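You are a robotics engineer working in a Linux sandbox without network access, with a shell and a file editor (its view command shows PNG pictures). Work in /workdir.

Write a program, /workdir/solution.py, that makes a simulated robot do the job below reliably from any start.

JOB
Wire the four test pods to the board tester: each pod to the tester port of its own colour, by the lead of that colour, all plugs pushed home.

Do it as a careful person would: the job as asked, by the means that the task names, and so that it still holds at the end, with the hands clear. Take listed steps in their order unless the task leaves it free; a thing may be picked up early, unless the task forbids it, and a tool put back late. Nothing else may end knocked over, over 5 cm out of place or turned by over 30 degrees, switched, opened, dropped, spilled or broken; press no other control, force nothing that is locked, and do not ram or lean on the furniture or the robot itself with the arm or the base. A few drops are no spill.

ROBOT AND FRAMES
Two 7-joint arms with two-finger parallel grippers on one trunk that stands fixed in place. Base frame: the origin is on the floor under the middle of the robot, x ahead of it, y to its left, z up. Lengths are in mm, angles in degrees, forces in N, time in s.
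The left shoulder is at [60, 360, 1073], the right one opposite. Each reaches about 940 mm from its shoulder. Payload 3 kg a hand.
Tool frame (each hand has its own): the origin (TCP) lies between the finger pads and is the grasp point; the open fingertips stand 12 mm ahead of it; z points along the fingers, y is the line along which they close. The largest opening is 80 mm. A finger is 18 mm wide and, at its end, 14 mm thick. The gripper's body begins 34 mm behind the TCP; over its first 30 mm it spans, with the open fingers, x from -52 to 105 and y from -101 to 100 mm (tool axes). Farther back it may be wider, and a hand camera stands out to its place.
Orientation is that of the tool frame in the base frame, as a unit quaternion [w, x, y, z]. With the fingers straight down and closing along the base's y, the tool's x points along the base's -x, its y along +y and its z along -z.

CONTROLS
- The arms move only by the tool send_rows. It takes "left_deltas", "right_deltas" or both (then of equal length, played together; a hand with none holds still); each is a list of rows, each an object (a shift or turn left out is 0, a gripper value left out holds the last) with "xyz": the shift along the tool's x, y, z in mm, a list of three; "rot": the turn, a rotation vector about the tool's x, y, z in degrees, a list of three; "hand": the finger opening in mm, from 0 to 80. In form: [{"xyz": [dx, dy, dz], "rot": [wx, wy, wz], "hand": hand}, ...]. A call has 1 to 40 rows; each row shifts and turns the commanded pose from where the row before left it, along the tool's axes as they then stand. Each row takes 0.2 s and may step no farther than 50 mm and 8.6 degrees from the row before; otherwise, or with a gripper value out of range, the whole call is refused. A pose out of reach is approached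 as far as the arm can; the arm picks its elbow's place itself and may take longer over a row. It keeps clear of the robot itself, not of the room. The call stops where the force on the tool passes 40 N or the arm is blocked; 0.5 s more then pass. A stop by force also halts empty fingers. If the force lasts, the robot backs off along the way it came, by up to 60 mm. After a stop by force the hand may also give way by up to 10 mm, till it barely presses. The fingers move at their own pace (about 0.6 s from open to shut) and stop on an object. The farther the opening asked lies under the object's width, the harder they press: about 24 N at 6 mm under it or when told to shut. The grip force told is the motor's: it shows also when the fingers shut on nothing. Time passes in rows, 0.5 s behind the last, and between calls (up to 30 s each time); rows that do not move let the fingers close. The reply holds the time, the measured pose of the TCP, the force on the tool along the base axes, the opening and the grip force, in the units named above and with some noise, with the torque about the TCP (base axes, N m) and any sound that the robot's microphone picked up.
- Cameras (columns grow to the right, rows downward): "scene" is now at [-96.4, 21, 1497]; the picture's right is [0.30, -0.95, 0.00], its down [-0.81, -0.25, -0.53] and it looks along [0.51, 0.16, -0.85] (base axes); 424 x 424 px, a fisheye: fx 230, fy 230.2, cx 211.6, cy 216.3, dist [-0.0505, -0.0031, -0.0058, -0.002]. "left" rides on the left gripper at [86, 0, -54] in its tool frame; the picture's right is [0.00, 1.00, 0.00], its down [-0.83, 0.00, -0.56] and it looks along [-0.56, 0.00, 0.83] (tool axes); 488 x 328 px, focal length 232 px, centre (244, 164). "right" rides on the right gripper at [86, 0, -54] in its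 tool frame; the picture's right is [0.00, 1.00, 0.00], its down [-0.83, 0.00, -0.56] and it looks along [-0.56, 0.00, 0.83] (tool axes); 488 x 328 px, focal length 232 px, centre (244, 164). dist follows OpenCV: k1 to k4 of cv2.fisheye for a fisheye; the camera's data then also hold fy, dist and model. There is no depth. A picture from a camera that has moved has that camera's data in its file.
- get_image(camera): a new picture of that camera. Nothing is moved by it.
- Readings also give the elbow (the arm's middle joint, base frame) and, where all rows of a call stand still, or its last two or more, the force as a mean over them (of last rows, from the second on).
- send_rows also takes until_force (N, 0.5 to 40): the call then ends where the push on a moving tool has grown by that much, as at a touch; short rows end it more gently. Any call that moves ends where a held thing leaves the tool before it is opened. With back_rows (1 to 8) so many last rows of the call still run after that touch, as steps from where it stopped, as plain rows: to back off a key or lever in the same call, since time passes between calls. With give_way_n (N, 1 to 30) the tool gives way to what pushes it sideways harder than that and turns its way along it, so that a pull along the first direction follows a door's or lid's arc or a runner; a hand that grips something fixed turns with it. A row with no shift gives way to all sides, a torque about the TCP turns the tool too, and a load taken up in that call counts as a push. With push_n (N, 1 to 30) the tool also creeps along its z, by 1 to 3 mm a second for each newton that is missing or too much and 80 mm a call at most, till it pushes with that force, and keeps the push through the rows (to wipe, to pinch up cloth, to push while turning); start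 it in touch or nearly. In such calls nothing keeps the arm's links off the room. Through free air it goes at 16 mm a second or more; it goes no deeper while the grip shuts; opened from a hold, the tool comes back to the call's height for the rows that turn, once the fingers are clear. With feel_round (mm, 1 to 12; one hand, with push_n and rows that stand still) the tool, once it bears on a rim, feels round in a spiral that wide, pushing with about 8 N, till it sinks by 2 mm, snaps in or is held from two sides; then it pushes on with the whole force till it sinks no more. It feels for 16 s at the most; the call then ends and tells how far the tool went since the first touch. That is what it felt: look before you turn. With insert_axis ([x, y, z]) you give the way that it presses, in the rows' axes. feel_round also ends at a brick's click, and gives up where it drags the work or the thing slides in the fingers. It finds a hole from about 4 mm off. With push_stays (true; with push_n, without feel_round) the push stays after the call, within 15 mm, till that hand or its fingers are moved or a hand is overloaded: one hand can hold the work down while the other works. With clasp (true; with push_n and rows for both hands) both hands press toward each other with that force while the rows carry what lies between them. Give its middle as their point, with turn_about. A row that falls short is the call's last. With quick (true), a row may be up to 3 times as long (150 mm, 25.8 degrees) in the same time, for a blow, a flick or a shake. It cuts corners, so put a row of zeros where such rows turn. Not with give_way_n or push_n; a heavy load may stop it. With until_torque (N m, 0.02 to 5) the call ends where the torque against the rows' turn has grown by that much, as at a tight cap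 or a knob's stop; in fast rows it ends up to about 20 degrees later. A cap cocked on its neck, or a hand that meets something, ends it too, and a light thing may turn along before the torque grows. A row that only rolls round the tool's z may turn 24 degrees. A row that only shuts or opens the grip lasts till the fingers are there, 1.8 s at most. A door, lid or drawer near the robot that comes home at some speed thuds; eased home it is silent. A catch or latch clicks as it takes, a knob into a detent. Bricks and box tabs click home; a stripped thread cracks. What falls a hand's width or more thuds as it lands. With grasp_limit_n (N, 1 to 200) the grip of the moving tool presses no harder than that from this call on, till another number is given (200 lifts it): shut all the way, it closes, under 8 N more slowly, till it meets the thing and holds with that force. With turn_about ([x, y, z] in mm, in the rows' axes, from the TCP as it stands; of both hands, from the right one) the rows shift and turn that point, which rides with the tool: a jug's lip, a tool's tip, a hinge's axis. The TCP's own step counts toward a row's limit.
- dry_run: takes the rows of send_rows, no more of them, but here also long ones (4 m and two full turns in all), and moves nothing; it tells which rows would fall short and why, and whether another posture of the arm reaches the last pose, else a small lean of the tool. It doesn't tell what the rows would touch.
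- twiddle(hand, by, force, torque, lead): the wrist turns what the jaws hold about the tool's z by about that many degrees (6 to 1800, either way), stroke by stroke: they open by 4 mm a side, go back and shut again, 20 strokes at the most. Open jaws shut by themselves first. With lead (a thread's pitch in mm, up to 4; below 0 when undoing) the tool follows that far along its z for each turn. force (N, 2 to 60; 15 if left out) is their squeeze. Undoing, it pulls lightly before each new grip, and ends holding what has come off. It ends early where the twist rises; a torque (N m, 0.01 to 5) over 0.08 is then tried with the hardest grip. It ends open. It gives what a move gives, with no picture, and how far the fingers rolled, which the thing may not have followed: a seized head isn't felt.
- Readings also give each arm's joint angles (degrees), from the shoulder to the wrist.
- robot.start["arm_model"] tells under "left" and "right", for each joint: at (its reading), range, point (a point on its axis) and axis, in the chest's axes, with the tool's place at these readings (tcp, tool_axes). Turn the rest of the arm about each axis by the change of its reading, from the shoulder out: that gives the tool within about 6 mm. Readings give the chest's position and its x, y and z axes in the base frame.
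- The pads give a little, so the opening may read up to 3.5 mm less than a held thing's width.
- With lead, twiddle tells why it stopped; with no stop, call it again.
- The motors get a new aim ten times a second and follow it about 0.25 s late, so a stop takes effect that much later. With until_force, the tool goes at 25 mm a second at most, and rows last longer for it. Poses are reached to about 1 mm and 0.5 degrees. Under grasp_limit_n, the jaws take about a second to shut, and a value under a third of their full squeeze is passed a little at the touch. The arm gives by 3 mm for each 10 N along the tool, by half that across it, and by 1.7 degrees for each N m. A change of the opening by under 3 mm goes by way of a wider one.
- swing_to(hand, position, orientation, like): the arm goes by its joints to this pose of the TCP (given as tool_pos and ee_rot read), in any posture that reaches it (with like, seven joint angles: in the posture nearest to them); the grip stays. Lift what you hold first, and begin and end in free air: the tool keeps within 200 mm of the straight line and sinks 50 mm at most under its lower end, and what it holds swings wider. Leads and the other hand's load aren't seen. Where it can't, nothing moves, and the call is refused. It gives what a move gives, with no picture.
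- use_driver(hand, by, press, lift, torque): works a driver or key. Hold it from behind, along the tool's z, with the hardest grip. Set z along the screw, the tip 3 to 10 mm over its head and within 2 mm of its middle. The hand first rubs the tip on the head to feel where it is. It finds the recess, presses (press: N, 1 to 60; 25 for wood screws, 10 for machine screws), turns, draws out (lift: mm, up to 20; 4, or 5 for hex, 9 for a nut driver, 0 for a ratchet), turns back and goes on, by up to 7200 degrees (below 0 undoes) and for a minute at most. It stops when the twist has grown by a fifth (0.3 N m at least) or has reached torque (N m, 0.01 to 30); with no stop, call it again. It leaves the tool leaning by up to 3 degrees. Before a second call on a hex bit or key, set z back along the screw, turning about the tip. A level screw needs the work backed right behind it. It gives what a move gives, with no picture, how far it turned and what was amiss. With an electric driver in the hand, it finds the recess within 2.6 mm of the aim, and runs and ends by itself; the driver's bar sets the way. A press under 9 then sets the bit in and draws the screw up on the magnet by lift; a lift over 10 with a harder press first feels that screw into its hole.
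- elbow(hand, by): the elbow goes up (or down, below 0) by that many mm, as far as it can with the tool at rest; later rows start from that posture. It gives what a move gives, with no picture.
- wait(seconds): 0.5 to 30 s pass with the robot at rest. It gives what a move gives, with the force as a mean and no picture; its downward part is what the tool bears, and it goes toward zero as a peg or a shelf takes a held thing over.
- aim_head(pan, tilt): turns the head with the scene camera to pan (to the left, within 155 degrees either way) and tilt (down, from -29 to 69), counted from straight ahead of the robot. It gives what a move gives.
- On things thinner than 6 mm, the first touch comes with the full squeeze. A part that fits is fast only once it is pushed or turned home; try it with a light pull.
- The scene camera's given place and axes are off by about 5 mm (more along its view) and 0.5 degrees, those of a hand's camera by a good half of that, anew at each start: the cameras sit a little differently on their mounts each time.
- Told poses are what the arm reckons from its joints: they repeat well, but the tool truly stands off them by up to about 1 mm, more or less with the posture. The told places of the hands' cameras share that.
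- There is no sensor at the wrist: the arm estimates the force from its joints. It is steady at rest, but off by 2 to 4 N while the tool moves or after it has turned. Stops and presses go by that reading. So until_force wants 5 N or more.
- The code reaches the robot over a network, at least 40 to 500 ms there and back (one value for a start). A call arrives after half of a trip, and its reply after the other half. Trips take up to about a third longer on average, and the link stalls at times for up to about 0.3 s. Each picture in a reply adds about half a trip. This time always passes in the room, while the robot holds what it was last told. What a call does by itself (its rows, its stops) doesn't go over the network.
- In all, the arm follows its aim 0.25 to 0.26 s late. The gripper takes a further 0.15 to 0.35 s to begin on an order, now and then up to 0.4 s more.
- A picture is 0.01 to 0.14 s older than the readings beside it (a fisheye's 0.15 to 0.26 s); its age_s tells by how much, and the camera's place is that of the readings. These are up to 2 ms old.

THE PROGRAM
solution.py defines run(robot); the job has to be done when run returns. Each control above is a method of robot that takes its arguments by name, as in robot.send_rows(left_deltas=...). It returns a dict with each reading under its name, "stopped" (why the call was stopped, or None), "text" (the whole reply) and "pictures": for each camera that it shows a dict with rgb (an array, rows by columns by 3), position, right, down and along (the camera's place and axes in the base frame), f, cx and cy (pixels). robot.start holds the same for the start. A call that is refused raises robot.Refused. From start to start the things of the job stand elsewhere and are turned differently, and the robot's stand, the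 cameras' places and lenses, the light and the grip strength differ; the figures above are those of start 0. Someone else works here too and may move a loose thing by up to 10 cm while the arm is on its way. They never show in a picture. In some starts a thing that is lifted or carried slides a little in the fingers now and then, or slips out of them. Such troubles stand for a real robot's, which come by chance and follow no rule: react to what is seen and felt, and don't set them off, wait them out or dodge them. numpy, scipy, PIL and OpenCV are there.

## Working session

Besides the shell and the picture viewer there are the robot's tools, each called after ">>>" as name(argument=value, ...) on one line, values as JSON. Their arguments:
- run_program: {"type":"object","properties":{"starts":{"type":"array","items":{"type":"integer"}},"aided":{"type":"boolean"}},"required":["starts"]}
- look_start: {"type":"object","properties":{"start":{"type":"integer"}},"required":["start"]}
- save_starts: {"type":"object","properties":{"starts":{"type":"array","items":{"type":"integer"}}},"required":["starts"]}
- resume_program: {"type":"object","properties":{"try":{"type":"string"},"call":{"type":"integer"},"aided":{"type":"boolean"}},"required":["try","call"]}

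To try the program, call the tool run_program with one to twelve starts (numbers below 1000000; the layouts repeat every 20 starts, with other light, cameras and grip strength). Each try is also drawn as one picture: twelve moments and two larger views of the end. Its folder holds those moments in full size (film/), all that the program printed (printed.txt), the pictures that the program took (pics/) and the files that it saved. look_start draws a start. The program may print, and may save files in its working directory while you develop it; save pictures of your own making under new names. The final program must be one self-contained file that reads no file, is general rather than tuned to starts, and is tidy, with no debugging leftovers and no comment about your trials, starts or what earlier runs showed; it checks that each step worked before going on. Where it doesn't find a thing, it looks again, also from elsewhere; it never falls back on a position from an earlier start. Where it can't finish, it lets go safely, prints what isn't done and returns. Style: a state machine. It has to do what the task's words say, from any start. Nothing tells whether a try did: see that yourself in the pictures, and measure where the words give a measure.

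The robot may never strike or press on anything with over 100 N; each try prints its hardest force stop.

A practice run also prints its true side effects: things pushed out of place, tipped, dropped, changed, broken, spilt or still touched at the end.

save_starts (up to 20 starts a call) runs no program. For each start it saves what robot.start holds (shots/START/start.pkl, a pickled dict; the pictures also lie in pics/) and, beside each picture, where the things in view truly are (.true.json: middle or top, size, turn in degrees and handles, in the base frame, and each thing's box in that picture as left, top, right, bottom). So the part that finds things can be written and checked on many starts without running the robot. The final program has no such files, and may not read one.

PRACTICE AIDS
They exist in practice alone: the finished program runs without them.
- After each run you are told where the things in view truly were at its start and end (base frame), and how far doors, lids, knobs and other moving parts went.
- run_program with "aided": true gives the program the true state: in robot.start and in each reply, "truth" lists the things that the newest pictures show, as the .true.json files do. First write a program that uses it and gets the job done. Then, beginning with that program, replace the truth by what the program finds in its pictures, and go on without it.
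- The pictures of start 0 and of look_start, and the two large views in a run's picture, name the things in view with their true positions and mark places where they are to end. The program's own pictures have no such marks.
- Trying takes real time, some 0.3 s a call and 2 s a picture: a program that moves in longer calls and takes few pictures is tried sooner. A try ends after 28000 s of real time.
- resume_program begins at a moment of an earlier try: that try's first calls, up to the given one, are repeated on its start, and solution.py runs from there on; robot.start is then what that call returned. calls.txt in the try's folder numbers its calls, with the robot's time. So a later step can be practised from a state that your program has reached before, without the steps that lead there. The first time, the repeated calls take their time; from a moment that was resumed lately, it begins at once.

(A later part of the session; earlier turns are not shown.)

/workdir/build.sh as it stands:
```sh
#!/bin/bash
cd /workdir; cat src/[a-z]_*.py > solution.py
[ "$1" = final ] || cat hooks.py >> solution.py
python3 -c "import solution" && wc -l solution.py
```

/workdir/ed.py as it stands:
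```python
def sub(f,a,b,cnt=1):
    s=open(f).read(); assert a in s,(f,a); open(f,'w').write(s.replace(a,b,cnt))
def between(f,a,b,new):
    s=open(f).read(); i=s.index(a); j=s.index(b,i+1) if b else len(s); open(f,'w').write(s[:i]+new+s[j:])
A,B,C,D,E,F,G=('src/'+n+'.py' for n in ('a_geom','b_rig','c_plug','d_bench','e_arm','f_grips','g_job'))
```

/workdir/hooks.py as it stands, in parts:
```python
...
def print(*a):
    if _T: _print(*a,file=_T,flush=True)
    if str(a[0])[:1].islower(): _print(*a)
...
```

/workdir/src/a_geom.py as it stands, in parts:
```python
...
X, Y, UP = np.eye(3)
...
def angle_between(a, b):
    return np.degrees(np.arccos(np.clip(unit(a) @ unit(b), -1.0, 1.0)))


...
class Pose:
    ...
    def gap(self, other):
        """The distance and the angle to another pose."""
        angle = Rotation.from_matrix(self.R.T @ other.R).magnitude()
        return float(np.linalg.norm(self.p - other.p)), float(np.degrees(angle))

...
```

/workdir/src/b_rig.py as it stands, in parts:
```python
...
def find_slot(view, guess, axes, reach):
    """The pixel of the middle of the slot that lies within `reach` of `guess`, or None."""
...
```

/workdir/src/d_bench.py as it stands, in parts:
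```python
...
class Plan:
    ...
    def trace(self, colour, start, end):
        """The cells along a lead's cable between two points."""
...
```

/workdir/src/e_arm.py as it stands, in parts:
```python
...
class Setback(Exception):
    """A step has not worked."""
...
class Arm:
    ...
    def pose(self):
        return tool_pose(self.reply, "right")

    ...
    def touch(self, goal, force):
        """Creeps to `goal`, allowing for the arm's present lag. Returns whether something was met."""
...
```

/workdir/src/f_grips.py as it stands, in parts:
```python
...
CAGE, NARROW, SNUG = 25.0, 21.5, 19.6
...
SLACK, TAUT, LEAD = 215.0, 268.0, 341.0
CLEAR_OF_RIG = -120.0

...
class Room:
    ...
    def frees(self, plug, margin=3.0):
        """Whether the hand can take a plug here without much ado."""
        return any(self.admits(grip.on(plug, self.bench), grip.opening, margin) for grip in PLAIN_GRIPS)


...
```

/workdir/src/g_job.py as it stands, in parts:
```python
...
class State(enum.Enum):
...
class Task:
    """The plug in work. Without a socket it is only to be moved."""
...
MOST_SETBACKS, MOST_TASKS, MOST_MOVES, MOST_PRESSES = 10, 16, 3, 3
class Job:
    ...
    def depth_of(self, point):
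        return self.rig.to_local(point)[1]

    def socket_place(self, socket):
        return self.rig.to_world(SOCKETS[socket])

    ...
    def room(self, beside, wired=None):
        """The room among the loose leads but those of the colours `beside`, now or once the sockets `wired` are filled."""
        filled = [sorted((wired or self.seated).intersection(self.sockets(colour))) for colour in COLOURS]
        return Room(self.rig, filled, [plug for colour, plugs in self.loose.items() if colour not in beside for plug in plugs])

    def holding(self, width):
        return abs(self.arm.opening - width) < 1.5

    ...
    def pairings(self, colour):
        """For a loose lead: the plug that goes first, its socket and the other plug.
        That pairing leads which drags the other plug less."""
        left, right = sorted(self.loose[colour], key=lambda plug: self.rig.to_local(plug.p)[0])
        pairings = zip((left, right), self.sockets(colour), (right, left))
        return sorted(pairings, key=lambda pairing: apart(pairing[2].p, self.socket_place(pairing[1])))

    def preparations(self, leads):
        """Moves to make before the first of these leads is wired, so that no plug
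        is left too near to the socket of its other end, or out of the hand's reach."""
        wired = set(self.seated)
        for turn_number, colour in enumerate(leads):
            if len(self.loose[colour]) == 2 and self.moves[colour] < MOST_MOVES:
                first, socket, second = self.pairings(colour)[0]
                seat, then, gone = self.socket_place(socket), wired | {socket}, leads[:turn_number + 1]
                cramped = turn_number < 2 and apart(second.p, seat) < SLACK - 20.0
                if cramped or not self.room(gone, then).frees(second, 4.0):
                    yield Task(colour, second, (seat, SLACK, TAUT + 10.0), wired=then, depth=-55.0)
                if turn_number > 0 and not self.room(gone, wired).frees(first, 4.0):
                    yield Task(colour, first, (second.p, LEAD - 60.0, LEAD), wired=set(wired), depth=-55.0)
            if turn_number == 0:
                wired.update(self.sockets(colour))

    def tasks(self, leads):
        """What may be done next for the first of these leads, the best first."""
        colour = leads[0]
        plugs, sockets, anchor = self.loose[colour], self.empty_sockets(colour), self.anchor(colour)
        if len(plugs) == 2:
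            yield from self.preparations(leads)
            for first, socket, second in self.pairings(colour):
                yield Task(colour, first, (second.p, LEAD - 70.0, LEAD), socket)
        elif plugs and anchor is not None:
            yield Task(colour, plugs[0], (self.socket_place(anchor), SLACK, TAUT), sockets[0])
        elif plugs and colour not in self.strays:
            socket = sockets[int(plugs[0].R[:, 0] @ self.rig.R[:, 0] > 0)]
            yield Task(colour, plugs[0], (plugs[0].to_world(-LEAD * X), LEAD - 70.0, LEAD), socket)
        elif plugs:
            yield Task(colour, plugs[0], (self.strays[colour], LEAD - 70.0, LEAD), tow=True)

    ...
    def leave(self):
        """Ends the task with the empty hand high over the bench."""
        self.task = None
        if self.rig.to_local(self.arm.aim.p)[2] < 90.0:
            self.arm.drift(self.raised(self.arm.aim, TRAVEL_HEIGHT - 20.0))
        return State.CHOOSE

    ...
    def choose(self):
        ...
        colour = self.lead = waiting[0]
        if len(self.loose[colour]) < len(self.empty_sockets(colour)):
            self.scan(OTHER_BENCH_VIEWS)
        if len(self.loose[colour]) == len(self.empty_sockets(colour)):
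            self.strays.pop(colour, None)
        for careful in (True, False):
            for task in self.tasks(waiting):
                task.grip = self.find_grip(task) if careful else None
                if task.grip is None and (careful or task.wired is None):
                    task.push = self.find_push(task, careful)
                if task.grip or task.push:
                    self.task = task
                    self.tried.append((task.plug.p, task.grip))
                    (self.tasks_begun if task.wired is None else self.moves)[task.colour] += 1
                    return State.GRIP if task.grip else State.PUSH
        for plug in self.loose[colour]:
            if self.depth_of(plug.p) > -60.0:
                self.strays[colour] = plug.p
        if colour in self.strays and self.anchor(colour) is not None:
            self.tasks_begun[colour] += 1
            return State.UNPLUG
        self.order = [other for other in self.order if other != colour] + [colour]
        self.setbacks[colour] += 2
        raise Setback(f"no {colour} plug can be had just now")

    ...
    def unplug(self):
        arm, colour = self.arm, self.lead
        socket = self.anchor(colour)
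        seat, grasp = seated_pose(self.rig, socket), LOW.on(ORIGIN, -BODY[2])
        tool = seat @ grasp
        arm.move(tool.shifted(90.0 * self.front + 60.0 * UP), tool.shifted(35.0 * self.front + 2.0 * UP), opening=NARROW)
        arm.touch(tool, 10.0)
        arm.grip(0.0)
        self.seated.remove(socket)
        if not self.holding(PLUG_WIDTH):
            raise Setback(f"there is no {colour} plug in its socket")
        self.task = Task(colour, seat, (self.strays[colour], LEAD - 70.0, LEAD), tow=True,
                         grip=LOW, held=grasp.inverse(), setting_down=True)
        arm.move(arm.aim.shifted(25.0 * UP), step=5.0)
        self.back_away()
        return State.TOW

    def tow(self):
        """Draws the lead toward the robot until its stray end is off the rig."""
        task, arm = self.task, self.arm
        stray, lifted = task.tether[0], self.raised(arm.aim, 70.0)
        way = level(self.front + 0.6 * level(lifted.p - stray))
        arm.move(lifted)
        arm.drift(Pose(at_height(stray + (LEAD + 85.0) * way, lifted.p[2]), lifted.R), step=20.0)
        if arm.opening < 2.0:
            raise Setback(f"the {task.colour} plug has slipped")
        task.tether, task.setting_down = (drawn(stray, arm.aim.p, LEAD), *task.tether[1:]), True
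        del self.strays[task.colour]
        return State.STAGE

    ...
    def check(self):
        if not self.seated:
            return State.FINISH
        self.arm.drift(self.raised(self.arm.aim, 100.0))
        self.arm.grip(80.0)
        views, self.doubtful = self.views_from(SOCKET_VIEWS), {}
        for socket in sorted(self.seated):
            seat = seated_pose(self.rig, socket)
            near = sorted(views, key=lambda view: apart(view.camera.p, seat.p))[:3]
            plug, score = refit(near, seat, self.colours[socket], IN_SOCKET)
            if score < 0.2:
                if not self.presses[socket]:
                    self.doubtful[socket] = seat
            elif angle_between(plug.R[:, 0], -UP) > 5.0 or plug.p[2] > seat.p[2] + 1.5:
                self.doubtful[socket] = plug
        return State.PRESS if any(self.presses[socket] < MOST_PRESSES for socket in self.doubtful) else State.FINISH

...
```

View /workdir/runs/035_start10/film.png

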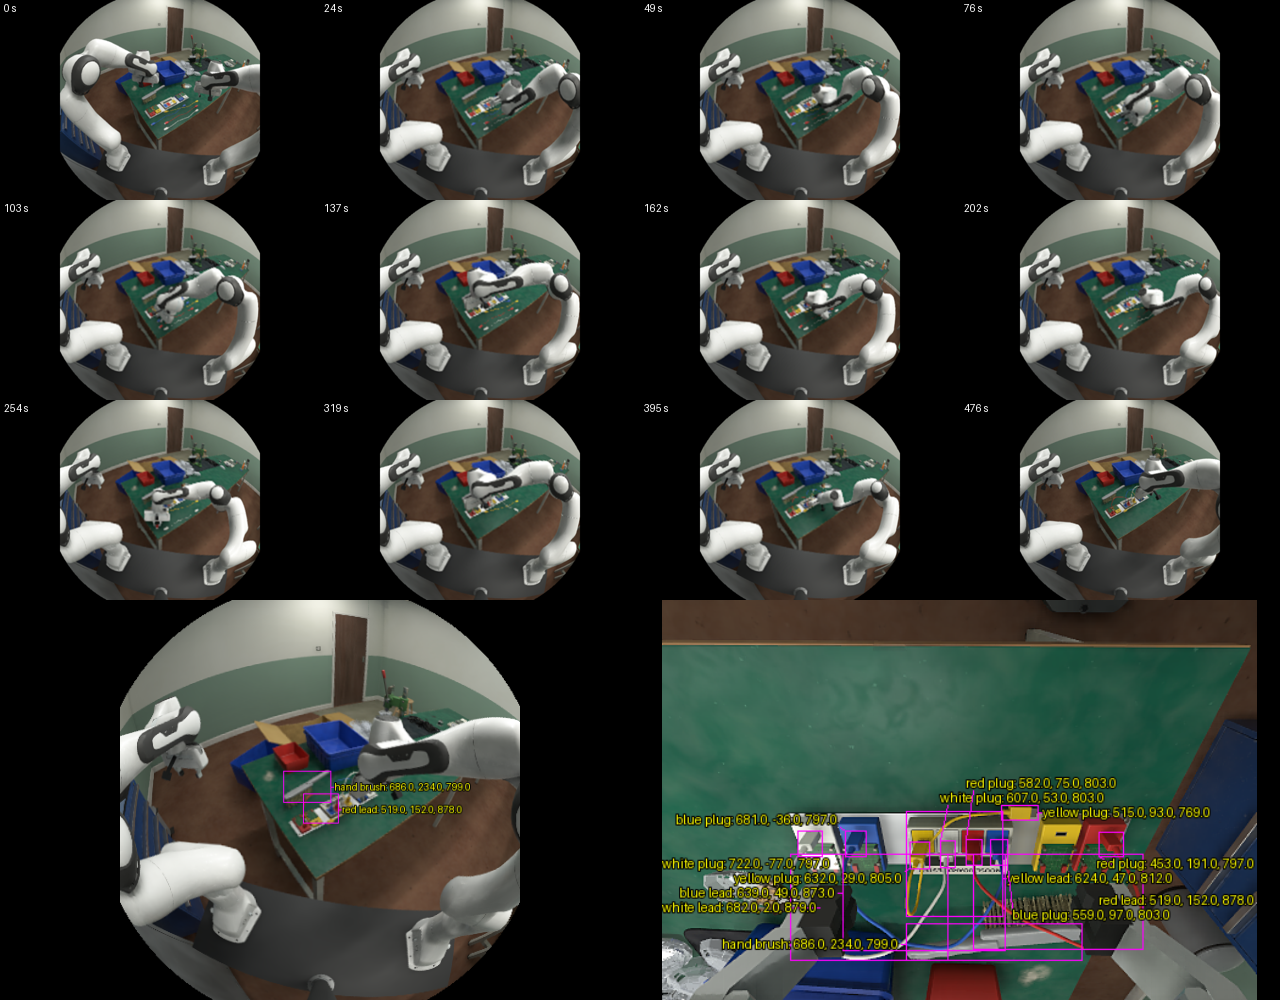

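```bash
cd /workdir; cat pv.py; python3 pv.py 035_start10 12 34 62 69+; grep -E "loose" runs/035_start10/trace.txt | cut -c1-200; sed -n '/CHOOSE>UNPLUG/,/RECOVER>/p' runs/035_start10/trace.txt
```

```text
from rl import *
# pv.py RUN p [p..] : plan views ending at picture p (3 views), with found plugs and truth
ims=[]
R=Run(sys.argv[1])
for a in sys.argv[2:]:
    p=int(a.rstrip('+')); n=4 if a.endswith('+') else 3
    vs=R.v[p-n+1:p+1]; plan=Plan(vs,R.rig,5.0)
    im=plan.rgb.clip(0,255).astype(np.uint8)[::-1].copy()
    def px(P): q=R.rig.to_local(P); return (int((q[0]-Plan.X[0])/1.25),int(im.shape[0]-1-(q[1]-Plan.Y[0])/1.25))
    for c in COLOURS:
        for place,d in plan.lumps(c):
            near=sorted((v for v in vs if visible(v,place)),key=lambda v:np.linalg.norm(v.camera.p-place))
            plug,score=best_plug(near[:3],place,d,c,R.rig.p[2])
            cv2.putText(im,f'{c[0]}{score:.2f}',(px(place)[0]-18,px(place)[1]-12),0,.38,(255,0,255),1)
    cv2.putText(im,a,(45,15),0,.5,(255,255,0),1)
    ims.append(im[20:-20,40:-60])
    T={}
    for k in range(p-n+1,p+1):
        for t in R.truth[k]:
            if 'plug' in t['name']: T[t['name'][0]+str(r(R.rig.to_local(t['centre']),0))]=1
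    if T and os.environ.get('T'): print(a,' '.join(sorted(T)).replace('.0','').replace(' ',''))
show(ims,2)
   loose {'red': [[-137.0, -133.0], [204.0, -148.0]], 'yellow': [[-75.0, -35.0], [259.0, -104.0]], 'blue': [[-233.0, -83.0], [107.0, -74.0]], 'white': [[-172.0, -177.0], [170.0, -187.0]]}
   loose {'red': [[-137.0, -133.0], [203.0, -148.0]], 'yellow': [[-75.0, -35.0], [258.0, -105.0]], 'blue': [[-176.0, -82.0], [164.0, -65.0]], 'white': [[-172.0, -177.0], [170.0, -187.0]]}
   loose {'red': [[-196.0, -136.0], [144.0, -143.0]], 'yellow': [[-75.0, -35.0], [258.0, -105.0]], 'blue': [[-176.0, -82.0], [165.0, -65.0]], 'white': [[-172.0, -177.0], [170.0, -187.0]]}
   loose {'red': [[-195.0, -135.0], [144.0, -143.0]], 'yellow': [[-74.0, -34.0], [259.0, -105.0]], 'blue': [[191.0, -53.0]], 'white': [[-171.0, -177.0], [170.0, -186.0]]}
   loose {'red': [[-196.0, -135.0], [145.0, -143.0]], 'yellow': [[-74.0, -34.0], [259.0, -105.0]], 'white': [[-172.0, -177.0], [170.0, -187.0]]}
   loose {'red': [[-205.0, -131.0]], 'yellow': [[259.0, -104.0], [-74.0, -35.0]], 'white': [[-172.0, -177.0], [170.0, -187.0]]}
   loose {'yellow': [[-74.0, -34.0], [259.0, -104.0]], 'white': [[-172.0, -177.0], [170.0, -187.0]]}
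   loose {'yellow': [[259.0, -105.0], [-74.0, -34.0]], 'white': [[170.0, -180.0]]}
   loose {'yellow': [[-74.0, -34.0], [259.0, -104.0]]}
CHOOSE>UNPLUG #256 p69 t407 
   #258 ['until_force'] at [47.9, -8.3, 48.0] off [-0.0, -6.8, -0.4] F [-0.0, -5.0, 2.0] w 21.4  stopped in row 10 TOUCH
unplug: there is no yellow plug in its socket
UNPLUG>RECOVER #259 p69 t416 
RECOVER>CHOOSE #263 p69 t422 
```

View /workdir/v/a.png

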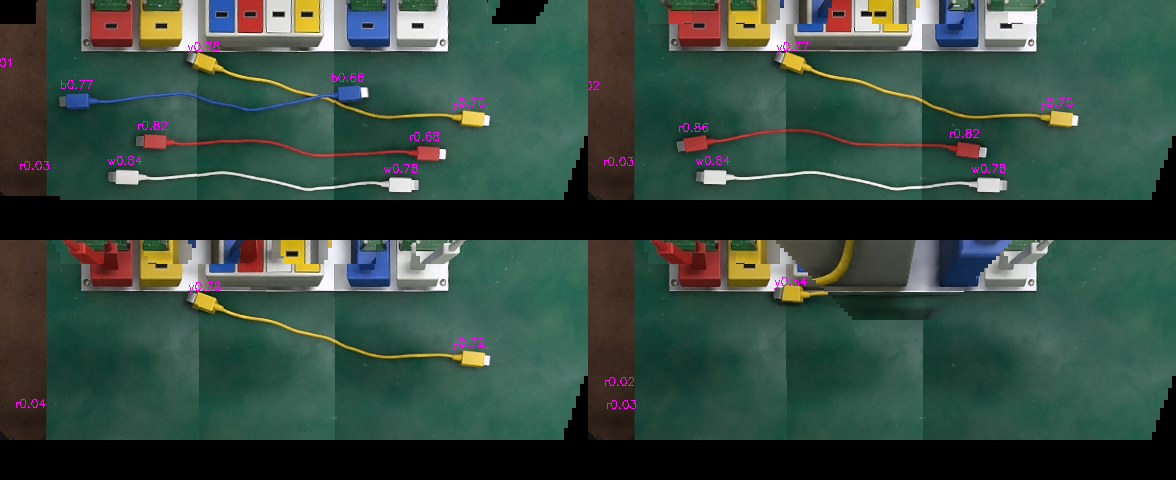

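```bash
cd /workdir; for s in 2 13 3; do echo == $s; grep -E "^[a-z]|CHOOSE>|seat |LAY|TOW|UNPLUG|PRESS>" runs/035_start$s/trace.txt | sed 's/CHOOSE>//; s/\.0\b//g' | cut -c1-130; done
```

```text
== 2
GRIP #28 p13 t49 blue 2 [-184.5, -49.6, 4.9] [-93, -1, -1] (30, 0) 
GRIP #57 p20 t103 blue 6 [174.4, -61, 4.3] [59, -3, -1] (30, 0) 
GRIP #86 p27 t157 yellow 5 [156.6, -96.4, 4.6] [93, -3, 2] (30, 180) 
GRIP #103 p31 t186 yellow 5 [140.5, -168.2, 4.6] [89, -2, -2] (50, 0) 
GRIP #126 p38 t233 yellow 1 [-185.1, -83.9, 5.7] [-65, -1, -2] (30, 0) 
GRIP #155 p45 t283 red 3 [177.1, -141.4, 4.5] [86, -3, 1] (30, 0) 
GRIP #184 p52 t335 red 0 [-172.2, -123.1, 6.1] [-29, -1, -2] (30, 0) 
GRIP #213 p59 t384 white 4 [-80.3, -169.3, 5.4] [-80, -1, 4] (50, 0) 
GRIP #236 p66 t426 white 7 [244.8, -82.2, 4.8] [64, -0, 2] (30, 0) 
CHECK #258 p70 t468 
   seat red -190 score 0.52 up -0.2 off [0.5, 0.9] tilt [-0.6, -2.5] [(1, 797)]
   seat yellow -132 score 0.49 up -0.5 off [0.1, -0.2] tilt [-0.6, -1.1] [(0, 797)]
   seat blue -48 score 0.48 up -0.6 off [-0.3, 0] tilt [1.7, 1.5] [(3, 803)]
   seat red -16 score 0.5 up 0.6 off [-2.3, -0.5] tilt [8.2, 0.9] [(9, 804)]
   seat white 16 score 0.53 up -0.7 off [0.1, -0.2] tilt [-0.4, -0.8] [(1, 803)]
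   seat yellow 48 score 0.49 up 0.7 off [3.1, -0.5] tilt [-8.1, 0.6] [(9, 804)]
   seat blue 132 score 0.53 up -0.4 off [0.7, 0.4] tilt [-0.4, -2.9] [(3, 797)]
   seat white 190 score 0.63 up -0.6 off [0.3, -0.3] tilt [-0.3, 0.5] [(0, 797)]
PRESS>CHOOSE #285 p75 t510 
CHECK #285 p75 t510 
   seat red -190 score 0.51 up -0.4 off [0.4, 0.6] tilt [-0.9, -2.4] [(1, 797)]
   seat yellow -132 score 0.5 up -0.7 off [0.2, -0.1] tilt [-0.6, -1.2] [(0, 797)]
   seat blue -48 score 0.52 up -0.7 off [-0.3, 0.4] tilt [1.3, 2] [(3, 803)]
   seat red -16 score 0.51 up -1.1 off [0.6, 0.1] tilt [-0.2, 1.9] [(0, 802)]
   seat white 16 score 0.55 up -0.9 off [0.1, 0.2] tilt [-0.2, -0.4] [(1, 803)]
   seat yellow 48 score 0.49 up -1.2 off [0.4, -0.2] tilt [-0.1, 0.4] [(0, 802)]
   seat blue 132 score 0.55 up -0.7 off [0.6, 0.4] tilt [-0.7, -2.8] [(3, 797)]
   seat white 190 score 0.64 up -0.9 off [0.2, -0.1] tilt [0.1, -0.2] [(0, 797)]
== 13
GRIP #26 p12 t45 blue None [138.2, -45.6, 4.7] [92, -3, 2] (15, 0) prep
GRIP #43 p16 t74 yellow None [-90.6, -70.9, 4.9] [-87, -1, -1] (30, 0) prep
GRIP #60 p20 t104 blue 2 [-172.4, -50.2, 4.7] [-100, -0, -1] (30, 0) 
GRIP #89 p27 t158 blue 6 [197.1, -85.9, 4.9] [59, -3, 0] (30, -30) 
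GRIP #106 p31 t185 blue 6 [178.8, -138.3, 4.4] [43, -2, 1] (30, 0) 
GRIP #134 p38 t232 yellow 5 [202.8, -55.2, 6] [97, 0, 3] (0, 0) 
GRIP #151 p42 t260 yellow 5 [202.2, -118.8, 6] [94, -2, 2] (30, 0) 
GRIP #180 p49 t311 yellow 1 [-148.5, -89.8, 5.9] [-28, -4, -2] (30, 0) 
GRIP #209 p56 t360 red 3 [130.4, -128.5, 4.8] [92, -3, 3] (30, 0) 
GRIP #238 p63 t417 red 0 [-220, -126.3, 4.9] [-47, -1, -2] (30, 0) 
GRIP #267 p70 t465 white 4 [-84.1, -177, 5.1] [-87, -0, 2] (50, 0) 
GRIP #290 p77 t508 white 7 [239.4, -135.6, 5.2] [47, 0, 1] (30, 0) 
CHECK #312 p81 t549 
   seat red -190 score 0.5 up -0.5 off [0.3, 0.2] tilt [-1.1, -2.5] [(0, 796)]
   seat yellow -132 score 0.45 up -0.7 off [0.1, -0.1] tilt [-1, -2] [(0, 797)]
   seat blue -48 score 0.45 up -0.6 off [-0.9, -0.2] tilt [1.8, 0.9] [(3, 803)]
   seat red -16 score 0.43 up 0.1 off [-2.7, -0.5] tilt [8, 2.4] [(9, 804)]
   seat white 16 score 0.49 up -0.9 off [-0.4, -0.3] tilt [-0.5, -0.6] [(0, 803)]
   seat yellow 48 score 0.45 up 0.7 off [3.4, 0.1] tilt [-9.2, -2.7] [(10, 804)]
   seat blue 132 score 0.49 up -0.8 off [0.3, -0.6] tilt [0.2, -1.8] [(0, 797)]
   seat white 190 score 0.59 up -0.6 off [0.3, -0.2] tilt [0.9, -0.8] [(1, 797)]
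PRESS>CHOOSE #339 p86 t590 
CHECK #339 p86 t590 
   seat red -190 score 0.52 up -0.7 off [0.1, -0.2] tilt [-1.1, -1.8] [(0, 796)]
   seat yellow -132 score 0.45 up -0.7 off [0.1, -0.6] tilt [-0.9, -1.7] [(0, 797)]
   seat blue -48 score 0.45 up -0.5 off [-0.7, -1.5] tilt [1.9, 2.7] [(4, 803)]
   seat red -16 score 0.51 up -0.9 off [0.2, -0.2] tilt [-0.2, -1] [(0, 802)]
   seat white 16 score 0.5 up -0.6 off [-0.2, 0.1] tilt [-0.5, -0.5] [(0, 803)]
   seat yellow 48 score 0.48 up -0.8 off [-0.1, -0.1] tilt [-0.7, -0] [(0, 803)]
   seat blue 132 score 0.51 up -0.7 off [0.1, -0.4] tilt [0.4, -1.7] [(0, 797)]
   seat white 190 score 0.56 up -0.5 off [0.1, -0] tilt [-0.7, -0.7] [(0, 797)]
== 3
GRIP #26 p12 t38 red 3 [249.6, -159.1, 5.3] [77, -3, 1] (30, 0) 
GRIP #55 p19 t86 red 0 [-103, -142.8, 6] [-52, -1, -1] (30, 0) 
GRIP #84 p26 t128 blue None [117.4, -61.3, 5.5] [100, -4, 3] (30, 0) prep
GRIP #101 p30 t152 white 4 [-158.6, -184.4, 5.2] [-87, 0, 0] (50, 0) 
GRIP #124 p37 t189 white 7 [185.3, -169.2, 4.4] [24, -2, 2] (30, 0) 
GRIP #152 p44 t230 yellow None [-88.8, -108.2, 5.2] [-78, 1, -4] (30, 0) prep
GRIP #169 p48 t253 blue 2 [-218.5, -97.2, 4.9] [-85, 1, -3] (-15, 0) 
GRIP #186 p52 t277 blue 2 [-222.7, -127.9, 6.5] [-84, -4, -1] (30, 0) 
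GRIP #215 p59 t321 blue 6 [114.5, -137.3, 5] [57, -2, -0] (30, 0) 
GRIP #244 p66 t363 yellow None [-92.3, -97.9, 5.6] [-54, 1, -2] (0, 0) prep
GRIP #261 p70 t385 yellow 5 [177.6, -76.5, 5.3] [43, -4, 4] (0, 0) 
GRIP #278 p74 t407 yellow 5 [180.5, -128.2, 4.4] [37, -1, 1] (30, 0) 
GRIP #307 p81 t450 yellow 1 [-67.1, -86.3, 5.5] [-64, 0, -3] (30, 180) 
GRIP #324 p85 t475 yellow 1 [-94.2, -123.7, 6] [-49, 0, 2] (30, 0) 
CHECK #346 p89 t508 
   seat red -190 score 0.42 up -0.2 off [0.6, 0.4] tilt [-1, -2.7] [(1, 797)]
   seat yellow -132 score 0.39 up -0.6 off [0.7, 0.1] tilt [-0.8, -2.3] [(1, 797)]
   seat blue -48 score 0.25 up -0.8 off [0.1, -0.4] tilt [-0.4, -0.1] [(1, 803)]
   seat red -16 score 0.23 up -0.4 off [1.1, -0.9] tilt [-2.9, -0.6] [(3, 803)]
   seat white 16 score 0.26 up -0.4 off [-0.6, -0.8] tilt [1.5, -1.3] [(3, 803)]
   seat yellow 48 score 0.28 up -0.5 off [0.6, -0.1] tilt [-0.7, -0.5] [(0, 803)]
   seat blue 132 score 0.38 up -0.6 off [0.2, -0.3] tilt [0.9, -1.7] [(0, 797)]
   seat white 190 score 0.42 up -0.5 off [-0.2, -1.2] tilt [-0.4, 3.1] [(4, 797)]
```

```bash
cd /workdir; cat > e.py <<'EOF'
from ed import *
sub(G,'''            for first, socket, second in self.pairings(colour):
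                yield Task(colour, first, (second.p, LEAD - 70.0, LEAD), socket)
''','''            for first, socket, second in self.pairings(colour):
                tether = (second.p, LEAD - 70.0, LEAD)
                if (self.moves[colour] < MOST_MOVES and self.depth_of(second.p) > NEAR_RIG
                        and not self.room([colour]).frees(second)):
                    yield Task(colour, first, tether, wired=set(self.seated), tow=True)
                yield Task(colour, first, tether, socket)
''')
sub(F,'CLEAR_OF_RIG = -120.0','NEAR_RIG, CLEAR_OF_RIG = -55.0, -120.0')
sub(G,'depth=-55.0','depth=NEAR_RIG',2)
sub(G,'self.depth_of(plug.p) > -60.0','self.depth_of(plug.p) > NEAR_RIG')
sub(G,'del self.strays[task.colour]','self.strays.pop(task.colour, None)')
sub(G,'''                if task.grip is None and (careful or task.wired is None):''','''                if task.grip is None and not task.tow and (careful or task.wired is None):''')
sub(G,'''2.0 * UP), opening=NARROW)
        arm.touch(tool, 10.0)
''','''2.0 * UP), opening=SNUG - 1.0)
        if arm.touch(tool, 15.0) and arm.pose.gap(tool)[0] > 3.0:
            raise Setback(f"the fingers do not get round the seated {colour} plug")
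''')
sub(G,'''            if score < 0.2:
                if not self.presses[socket]:
                    self.doubtful[socket] = seat
            elif angle_between(plug.R[:, 0], -UP) > 5.0 or plug.p[2] > seat.p[2] + 1.5:
                self.doubtful[socket] = plug
        return State.PRESS''','''            if score > 0.2:
                if angle_between(plug.R[:, 0], -UP) > 5.0 or plug.p[2] > seat.p[2] + 1.5:
                    self.doubtful[socket] = plug
            elif any(find_slot(view, self.socket_place(socket), self.rig.R, 2.0) is not None for view in near):
                self.lose(socket)
                return self.leave()
            elif not self.presses[socket]:
                self.doubtful[socket] = seat
        return State.PRESS''')
sub(G,'''                self.seated.remove(socket)
                self.strays[self.colours[socket]] = top.p
''','''                self.lose(socket)
''')
sub(G,'''    def holding(self, width):''','''    def lose(self, socket):
        """Notes that a plug has come out of its socket."""
        print(f"a {self.colours[socket]} plug has come out")
        self.seated.remove(socket)
        self.strays[self.colours[socket]] = self.socket_place(socket)

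    def holding(self, width):''')
EOF
python3 e.py && ./build.sh && cp -r src bak/src_035
```

```text
1499 solution.py
```

>>> run_program(starts=[110,100,105,107,108,109,111,112], aided=true)

```text
start 110: the program ran to its end; ended at 531 s after 323 calls; force stops 0; side effects: none; picture: runs/036_start110/film.png
truly, at the start (base frame, mm): white lead middle [458.0, -70.0, 763.0]; white plug middle [341.0, 54.0, 765.0], turned -137.0 degrees; white plug middle [575.0, -194.0, 765.0], turned -137.0 degrees; red lead middle [512.0, -65.0, 763.0]; red plug middle [396.0, 60.0, 765.0], turned -137.0 degrees; red plug middle [627.0, -191.0, 765.0], turned -137.0 degrees; yellow lead middle [595.0, -63.0, 763.0]; yellow plug middle [510.0, 85.0, 765.0], turned -155.0 degrees; yellow plug middle [696.0, -199.0, 765.0], turned -142.0 degrees; blue lead middle [486.0, 44.0, 763.0]; blue plug middle [365.0, 163.0, 765.0], turned -133.0 degrees; blue plug middle [611.0, -70.0, 766.0], turned -130.0 degrees; hand brush middle [686.0, 234.0, 799.0], turned 143.0 degrees
truly, at the end (base frame, mm): white lead middle [677.0, -1.0, 880.0]; white plug middle [605.0, 52.0, 803.0], turned -46.0 degrees; white plug middle [722.0, -77.0, 797.0], turned 136.0 degrees; red lead middle [519.0, 152.0, 879.0]; red plug middle [453.0, 191.0, 797.0], turned -45.0 degrees; red plug middle [582.0, 75.0, 803.0], turned 135.0 degrees; yellow lead middle [573.0, 65.0, 839.0]; yellow plug middle [494.0, 151.0, 796.0], turned -45.0 degrees; yellow plug middle [628.0, 30.0, 803.0], turned 135.0 degrees; blue lead middle [637.0, 47.0, 875.0]; blue plug middle [560.0, 98.0, 803.0], turned -45.0 degrees; blue plug middle [681.0, -36.0, 797.0], turned 135.0 degrees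; hand brush middle [686.0, 234.0, 799.0], turned 143.0 degrees

start 100: the program ran to its end; ended at 684 s after 411 calls; force stops 0; side effects: none; picture: runs/036_start100/film.png
truly, at the start (base frame, mm): white lead middle [390.0, 85.0, 763.0]; white plug middle [508.0, -38.0, 765.0], turned -136.0 degrees; red lead middle [434.0, 125.0, 763.0]; red plug middle [541.0, -8.0, 765.0], turned -141.0 degrees; yellow lead middle [573.0, 58.0, 763.0]; yellow plug middle [445.0, 171.0, 766.0], turned -132.0 degrees; yellow plug middle [701.0, -55.0, 765.0], turned -132.0 degrees; blue lead middle [482.0, 147.0, 763.0]; blue plug middle [592.0, 17.0, 765.0], turned -143.0 degrees; hand brush middle [650.0, 340.0, 799.0], turned 143.0 degrees
truly, at the end (base frame, mm): white lead middle [641.0, 106.0, 880.0]; white plug middle [570.0, 158.0, 802.0], turned -46.0 degrees; white plug middle [687.0, 29.0, 796.0], turned 136.0 degrees; red lead middle [480.0, 236.0, 811.0]; red plug middle [418.0, 298.0, 797.0], turned -46.0 degrees; red plug middle [547.0, 180.0, 803.0], turned 136.0 degrees; yellow lead middle [531.0, 215.0, 876.0]; yellow plug middle [459.0, 257.0, 797.0], turned -45.0 degrees; yellow plug middle [592.0, 135.0, 803.0], turned 136.0 degrees; blue lead middle [564.0, 156.0, 821.0]; blue plug middle [525.0, 203.0, 803.0], turned -45.0 degrees; blue plug middle [646.0, 70.0, 797.0], turned -45.0 degrees; hand brush middle [650.0, 340.0, 799.0], turned 143.0 degrees

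start 105: the program ran to its end; ended at 713 s after 469 calls; force stops 0; side effects: none; picture: runs/036_start105/film.png
truly, at the start (base frame, mm): white lead middle [572.0, -37.0, 763.0]; white plug middle [447.0, 79.0, 765.0], turned -133.0 degrees; white plug middle [697.0, -154.0, 765.0], turned -133.0 degrees; red lead middle [630.0, -19.0, 763.0]; red plug middle [511.0, 103.0, 765.0], turned -136.0 degrees; red plug middle [749.0, -141.0, 765.0], turned -136.0 degrees; yellow lead middle [702.0, -21.0, 763.0]; yellow plug middle [582.0, 99.0, 766.0], turned -133.0 degrees; yellow plug middle [818.0, -145.0, 765.0], turned -136.0 degrees; blue lead middle [626.0, 70.0, 763.0]; blue plug middle [508.0, 192.0, 765.0], turned -136.0 degrees; blue plug middle [743.0, -54.0, 766.0], turned -139.0 degrees; hand brush middle [792.0, 269.0, 799.0], turned 143.0 degrees
truly, at the end (base frame, mm): white lead middle [789.0, 41.0, 876.0]; white plug middle [711.0, 88.0, 803.0], turned -45.0 degrees; white plug middle [828.0, -41.0, 797.0], turned 135.0 degrees; red lead middle [631.0, 160.0, 811.0]; red plug middle [559.0, 227.0, 797.0], turned -46.0 degrees; red plug middle [688.0, 110.0, 803.0], turned 136.0 degrees; yellow lead middle [697.0, 112.0, 846.0]; yellow plug middle [600.0, 186.0, 797.0], turned 135.0 degrees; yellow plug middle [809.0, 16.0, 796.0], turned 41.0 degrees; blue lead middle [708.0, 81.0, 830.0]; blue plug middle [666.0, 134.0, 803.0], turned -44.0 degrees; blue plug middle [787.0, -1.0, 797.0], turned 135.0 degrees; hand brush middle [792.0, 269.0, 799.0], turned 143.0 degrees
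carry: a move ended early: stopped in row 9 (right hand): the held thing left the tool; the commanded pose is now the measured one
choose: no yellow plug can be had just now
choose: no yellow plug can be had just now
not done: the yellow port of the tester has no plug

start 107: the program ran to its end; ended at 811 s after 572 calls; force stops 0; side effects: none; picture: runs/036_start107/film.png
truly, at the start (base frame, mm): white lead middle [484.0, -97.0, 763.0]; white plug middle [359.0, 18.0, 765.0], turned -133.0 degrees; white plug middle [610.0, -212.0, 765.0], turned -133.0 degrees; red lead middle [587.0, -90.0, 763.0]; red plug middle [499.0, 55.0, 768.0], turned -158.0 degrees; red plug middle [702.0, -215.0, 765.0], turned -135.0 degrees; yellow lead middle [481.0, 0.0, 763.0]; yellow plug middle [347.0, 106.0, 765.0], turned -128.0 degrees; yellow plug middle [614.0, -105.0, 766.0], turned -130.0 degrees; blue lead middle [512.0, 26.0, 763.0]; blue plug middle [378.0, 131.0, 765.0], turned -128.0 degrees; blue plug middle [645.0, -80.0, 765.0], turned -128.0 degrees; hand brush middle [686.0, 234.0, 799.0], turned 143.0 degrees; scorched mouse shell middle [905.0, -85.0, 774.0], turned 107.0 degrees
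truly, at the end (base frame, mm): white lead middle [682.0, 2.0, 878.0]; white plug middle [605.0, 52.0, 803.0], turned -45.0 degrees; white plug middle [723.0, -77.0, 797.0], turned 135.0 degrees; red lead middle [582.0, 63.0, 793.0]; red plug middle [447.0, -2.0, 769.0], turned -132.0 degrees; red plug middle [662.0, -2.0, 776.0], turned -107.0 degrees; yellow lead middle [590.0, 119.0, 825.0]; yellow plug middle [494.0, 151.0, 797.0], turned -45.0 degrees; yellow plug middle [628.0, 29.0, 803.0], turned 136.0 degrees; blue lead middle [580.0, 34.0, 798.0]; blue plug middle [560.0, 98.0, 803.0], turned -45.0 degrees; blue plug middle [555.0, -118.0, 768.0], turned -149.0 degrees; hand brush middle [686.0, 234.0, 799.0], turned 143.0 degrees
not done: the red pod has no plug
not done: the red port of the tester has no plug
not done: the blue pod has no plug

start 108: the program ran to its end; ended at 706 s after 383 calls; force stops 0; side effects: none; picture: runs/036_start108/film.png
truly, at the start (base frame, mm): white lead middle [601.0, -64.0, 763.0]; white plug middle [487.0, 62.0, 765.0], turned -138.0 degrees; white plug middle [716.0, -191.0, 765.0], turned -138.0 degrees; red lead middle [653.0, -47.0, 763.0]; red plug middle [533.0, 74.0, 765.0], turned -135.0 degrees; red plug middle [772.0, -169.0, 765.0], turned -135.0 degrees; yellow lead middle [740.0, -47.0, 764.0]; yellow plug middle [622.0, 74.0, 766.0], turned -135.0 degrees; yellow plug middle [858.0, -169.0, 765.0], turned -137.0 degrees; blue lead middle [667.0, 54.0, 763.0]; blue plug middle [538.0, 162.0, 765.0], turned -125.0 degrees; blue plug middle [789.0, -65.0, 765.0], turned -138.0 degrees; hand brush middle [827.0, 234.0, 799.0], turned 143.0 degrees
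truly, at the end (base frame, mm): white lead middle [823.0, 3.0, 877.0]; white plug middle [746.0, 52.0, 803.0], turned -45.0 degrees; white plug middle [863.0, -77.0, 797.0], turned 135.0 degrees; red lead middle [663.0, 152.0, 877.0]; red plug middle [594.0, 191.0, 797.0], turned -45.0 degrees; red plug middle [725.0, 74.0, 803.0], turned 136.0 degrees; yellow lead middle [714.0, 112.0, 872.0]; yellow plug middle [635.0, 150.0, 797.0], turned -45.0 degrees; yellow plug middle [770.0, 30.0, 803.0], turned 135.0 degrees; blue lead middle [778.0, 46.0, 875.0]; blue plug middle [701.0, 97.0, 803.0], turned -45.0 degrees; blue plug middle [822.0, -37.0, 797.0], turned 135.0 degrees; hand brush middle [827.0, 234.0, 799.0], turned 143.0 degrees

start 109: the program ran to its end; ended at 436 s after 259 calls; force stops 0; side effects: none; picture: runs/036_start109/film.png
truly, at the start (base frame, mm): white lead middle [580.0, -97.0, 764.0]; white plug middle [721.0, -192.0, 765.0], turned -126.0 degrees; red lead middle [460.0, -10.0, 763.0]; red plug middle [348.0, 118.0, 765.0], turned -138.0 degrees; red plug middle [568.0, -142.0, 767.0], turned -141.0 degrees; yellow lead middle [523.0, -68.0, 763.0]; yellow plug middle [624.0, -204.0, 765.0], turned -148.0 degrees; blue lead middle [516.0, 19.0, 763.0]; blue plug middle [391.0, 136.0, 765.0], turned -134.0 degrees; blue plug middle [645.0, -93.0, 765.0], turned -132.0 degrees; hand brush middle [686.0, 234.0, 799.0], turned 143.0 degrees
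truly, at the end (base frame, mm): white lead middle [682.0, 3.0, 876.0]; white plug middle [604.0, 51.0, 803.0], turned -45.0 degrees; white plug middle [722.0, -77.0, 797.0], turned 135.0 degrees; red lead middle [523.0, 153.0, 877.0]; red plug middle [453.0, 191.0, 797.0], turned -45.0 degrees; red plug middle [582.0, 75.0, 803.0], turned 135.0 degrees; yellow lead middle [568.0, 113.0, 873.0]; yellow plug middle [494.0, 151.0, 797.0], turned -45.0 degrees; yellow plug middle [628.0, 30.0, 803.0], turned 135.0 degrees; blue lead middle [640.0, 48.0, 873.0]; blue plug middle [559.0, 97.0, 803.0], turned -47.0 degrees; blue plug middle [681.0, -36.0, 797.0], turned 135.0 degrees; hand brush middle [686.0, 234.0, 799.0], turned 143.0 degrees

start 111: the program ran to its end; ended at 437 s after 287 calls; force stops 0; side effects: none; picture: runs/036_start111/film.png
truly, at the start (base frame, mm): white lead middle [626.0, -132.0, 763.0]; white plug middle [497.0, -22.0, 765.0], turned -130.0 degrees; white plug middle [756.0, -243.0, 765.0], turned -130.0 degrees; red lead middle [583.0, -63.0, 763.0]; red plug middle [457.0, 53.0, 765.0], turned -133.0 degrees; red plug middle [708.0, -179.0, 765.0], turned -133.0 degrees; yellow lead middle [669.0, -90.0, 763.0]; yellow plug middle [541.0, 23.0, 765.0], turned -132.0 degrees; yellow plug middle [797.0, -203.0, 765.0], turned -132.0 degrees; blue lead middle [627.0, -2.0, 763.0]; blue plug middle [505.0, 117.0, 765.0], turned -134.0 degrees; blue plug middle [749.0, -122.0, 765.0], turned -134.0 degrees; hand brush middle [792.0, 198.0, 799.0], turned 143.0 degrees
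truly, at the end (base frame, mm): white lead middle [792.0, -40.0, 872.0]; white plug middle [711.0, 17.0, 803.0], turned -45.0 degrees; white plug middle [828.0, -113.0, 797.0], turned 136.0 degrees; red lead middle [630.0, 121.0, 874.0]; red plug middle [559.0, 156.0, 797.0], turned -45.0 degrees; red plug middle [688.0, 39.0, 803.0], turned 134.0 degrees; yellow lead middle [681.0, 79.0, 870.0]; yellow plug middle [600.0, 115.0, 797.0], turned -45.0 degrees; yellow plug middle [734.0, -6.0, 803.0], turned 137.0 degrees; blue lead middle [751.0, 14.0, 870.0]; blue plug middle [666.0, 62.0, 803.0], turned -45.0 degrees; blue plug middle [787.0, -72.0, 797.0], turned 135.0 degrees; hand brush middle [792.0, 198.0, 799.0], turned 143.0 degrees

start 112: the program ran to its end; ended at 509 s after 331 calls; force stops 0; side effects: none; picture: runs/036_start112/film.png
truly, at the start (base frame, mm): white lead middle [525.0, -80.0, 763.0]; white plug middle [645.0, -201.0, 765.0], turned -135.0 degrees; red lead middle [616.0, -94.0, 763.0]; red plug middle [488.0, 20.0, 765.0], turned -132.0 degrees; red plug middle [743.0, -207.0, 765.0], turned -132.0 degrees; yellow lead middle [720.0, -93.0, 763.0]; yellow plug middle [607.0, 34.0, 765.0], turned -148.0 degrees; yellow plug middle [851.0, -202.0, 765.0], turned -130.0 degrees; blue lead middle [611.0, -25.0, 763.0]; blue plug middle [740.0, -137.0, 765.0], turned -132.0 degrees; hand brush middle [792.0, 198.0, 799.0], turned 143.0 degrees
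truly, at the end (base frame, mm): white lead middle [792.0, -35.0, 872.0]; white plug middle [711.0, 17.0, 802.0], turned -45.0 degrees; white plug middle [828.0, -113.0, 797.0], turned 135.0 degrees; red lead middle [630.0, 116.0, 877.0]; red plug middle [559.0, 156.0, 797.0], turned -45.0 degrees; red plug middle [689.0, 39.0, 803.0], turned 135.0 degrees; yellow lead middle [687.0, 73.0, 873.0]; yellow plug middle [600.0, 115.0, 797.0], turned -44.0 degrees; yellow plug middle [734.0, -6.0, 802.0], turned 135.0 degrees; blue lead middle [736.0, 22.0, 865.0]; blue plug middle [666.0, 62.0, 803.0], turned -46.0 degrees; blue plug middle [788.0, -71.0, 797.0], turned 135.0 degrees; hand brush middle [792.0, 198.0, 799.0], turned 143.0 degrees
```

```bash
cd /workdir; cat > tr.sh <<'EOF'
#!/bin/bash
# tr.sh RUN_start.. : the decisions of a try
for n in "$@"; do echo "== $n"; grep -E "^[a-z]|CHOOSE>|STAGE>LAY|TOW>|UNPLUG>|PRESS>${X:+|$X}" /workdir/runs/$n/trace.txt | sed 's/CHOOSE>//; s/\.0\b//g; s/, /,/g' | cut -c1-${W:-120}; done
EOF
chmod +x tr.sh; ./tr.sh 036_start105 036_start107
```

```text
== 036_start105
GRIP #30 p14 t44 red None [-137,-121.6,5.2] [-91,-0,1] (30,0) prep
GRIP #47 p18 t71 blue None [-202,-61.3,5.2] [-91,-1,-1] (30,0) prep
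GRIP #64 p22 t98 red None [-196,-120.1,4.8] [-79,-1,-1] (30,-30) prep
GRIP #81 p26 t125 red 3 [120.9,-123.9,4.5] [86,-3,1] (30,0) 
carry: a move ended early: stopped in row 9 (right hand): the held thing left the tool; the commanded pose is now the me
GRIP #104 p31 t158 red 3 [125.3,-146.3,4.8] [84,-3,-1] (30,0) 
GRIP #133 p38 t204 red 0 [-211.5,-90.5,5.4] [-99,-1,0] (30,0) 
GRIP #162 p45 t249 blue None [122.5,-67.1,4.8] [88,-4,-1] (30,0) prep
GRIP #179 p49 t275 white 4 [-164.8,-184,4.8] [-88,-1,2] (50,0) 
GRIP #202 p56 t313 white 7 [177.5,-167.7,6.3] [27,-6,4] (30,0) 
GRIP #231 p63 t360 blue 2 [-149.2,-94,5.8] [-50,-4,-4] (30,180) 
GRIP #248 p67 t386 yellow None [-84.7,-86.8,5.1] [-82,0,-2] (30,195) prep
GRIP #265 p71 t413 blue 2 [-143.3,-125.4,4.9] [-42,-1,-1] (30,0) 
GRIP #299 p79 t483 blue 6 [108,-98.3,5.3] [66,-1,2] (0,0) 
GRIP #316 p83 t507 blue 6 [107.5,-130,5.7] [48,-2,-0] (30,0) 
GRIP #345 p90 t549 yellow None [-0.8,-90.3,12.1] [-11,-18,90] (15,0) prep
STAGE>LAY_FLAT #354 p91 t563 yellow None [-76,-168,5.5] [-12,0,0] (15,0) prep
GRIP #373 p98 t585 yellow 1 [-61.8,-165.7,7.6] [-30,-0,90] (30,0) 
STAGE>LAY_FLAT #382 p99 t598 yellow None [-52,-152,5.5] [-30,0,0] (30,0) 
GRIP #401 p106 t621 yellow 1 [-58.2,-148.2,5.3] [-18,-0,3] (30,0) 
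choose: no yellow plug can be had just now
RECOVER #437 p117 t676 
choose: no yellow plug can be had just now
RECOVER #453 p124 t693 
CHECK #455 p124 t696 
not done: the yellow port of the tester has no plug
== 036_start107
GRIP #26 p12 t40 red None [-61.5,-63.3,6.6] [-112,-2,10] (30,0) prep
GRIP #43 p16 t67 yellow None [118.8,-100.6,5.4] [102,-3,4] (30,-15) prep
GRIP #60 p20 t92 yellow 1 [-217.3,-134.6,5.7] [-68,2,-1] (50,0) 
GRIP #83 p27 t130 yellow 5 [95.4,-147.7,4.3] [56,-0,-0] (30,0) 
GRIP #112 p34 t173 blue None [137.3,-55.9,4.9] [98,-3,2] (15,0) prep
GRIP #129 p38 t198 white 4 [-134.6,-189.5,5] [-87,-1,4] (50,0) 
GRIP #152 p45 t236 white 7 [205.5,-166.9,5.7] [36,-5,2] (30,0) 
GRIP #189 p56 t288 red 0 [-116.9,-119.2,9.4] [-25,-6,90] (15,0) 
STAGE>LAY_FLAT #198 p57 t302 red None [-76,-136,5.5] [-39,0,0] (15,0) 
GRIP #217 p64 t325 red 0 [-81.5,-133.7,8.9] [-15,-4,89] (30,0) 
STAGE>LAY_FLAT #226 p65 t339 red None [-52,-136,5.5] [0,0,0] (30,0) 
GRIP #245 p72 t362 red 3 [-51.9,-137.9,8.6] [4,-3,89] (30,0) 
STAGE>LAY_FLAT #254 p73 t376 red None [-148,-128,5.5] [19,0,0] (30,0) 
GRIP #273 p80 t400 red 0 [-133.5,-121.4,7.5] [-13,-0,90] (15,0) 
STAGE>LAY_FLAT #282 p81 t413 red None [-64,-136,5.5] [2,0,0] (15,0) 
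GRIP #301 p88 t436 red 3 [-65.5,-139,8.7] [9,-4,89] (30,0) 
STAGE>LAY_FLAT #310 p89 t450 red None [-100,-144,5.5] [9,0,0] (30,0) 
GRIP #329 p96 t473 red 0 [-87.1,-139.7,8.3] [-3,-3,89] (30,0) 
STAGE>LAY_FLAT #338 p97 t486 red None [-124,-136,5.5] [-3,0,0] (30,0) 
GRIP #357 p104 t509 red 0 [-115,-139.3,8.9] [-13,-3,90] (30,0) 
STAGE>LAY_FLAT #366 p105 t522 red None [-88,-144,5.5] [-14,0,0] (30,0) 
GRIP #385 p112 t545 red 0 [-82.8,-143.3,8.8] [-1,-4,87] (30,0) 
STAGE>LAY_FLAT #394 p113 t557 red None [-64,-144,5.5] [-2,0,0] (30,0) 
GRIP #405 p116 t571 blue 2 [-188.3,-95.2,4.2] [-93,-1,-4] (0,0) 
GRIP #422 p120 t595 blue 2 [-185.7,-127.5,4.3] [-92,-0,-1] (50,0) 
GRIP #445 p127 t633 blue 6 [143.9,-107.3,7.3] [60,0,92] (15,0) 
STAGE>LAY_FLAT #454 p128 t646 blue None [140,-136,5.5] [60,0,0] (15,0) 
GRIP #465 p131 t661 blue 6 [134.9,-137.4,7.4] [45,-3,89] (30,0) 
STAGE>LAY_FLAT #474 p132 t674 blue None [116,-136,5.5] [45,0,0] (30,0) 
GRIP #485 p135 t689 blue 6 [113.1,-135.8,7.9] [39,-0,90] (30,0) 
STAGE>LAY_FLAT #494 p136 t702 blue None [104,-144,5.5] [39,0,0] (30,0) 
GRIP #505 p139 t717 blue 6 [99.9,-147.4,7.1] [33,-1,90] (30,0) 
STAGE>LAY_FLAT #514 p140 t731 blue None [104,-144,5.5] [48,0,0] (30,0) 
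GRIP #525 p143 t745 blue 6 [104.4,-143.4,7.7] [35,-1,90] (30,0) 
STAGE>LAY_FLAT #534 p144 t758 blue None [92,-152,5.5] [35,0,0] (30,0) 
GRIP #545 p147 t772 blue 6 [89.3,-152.9,7.2] [28,-1,90] (30,0) 
STAGE>LAY_FLAT #554 p148 t785 blue None [104,-144,5.5] [28,0,0] (30,0) 
CHECK #558 p148 t793 
not done: the red pod has no plug
not done: the red port of the tester has no plug
not done: the blue pod has no plug
```

```bash
cd /workdir; python3 pv.py 036_start107 12 16 20 34 45 56 64 72 116 127
```

```text
(no output)
```

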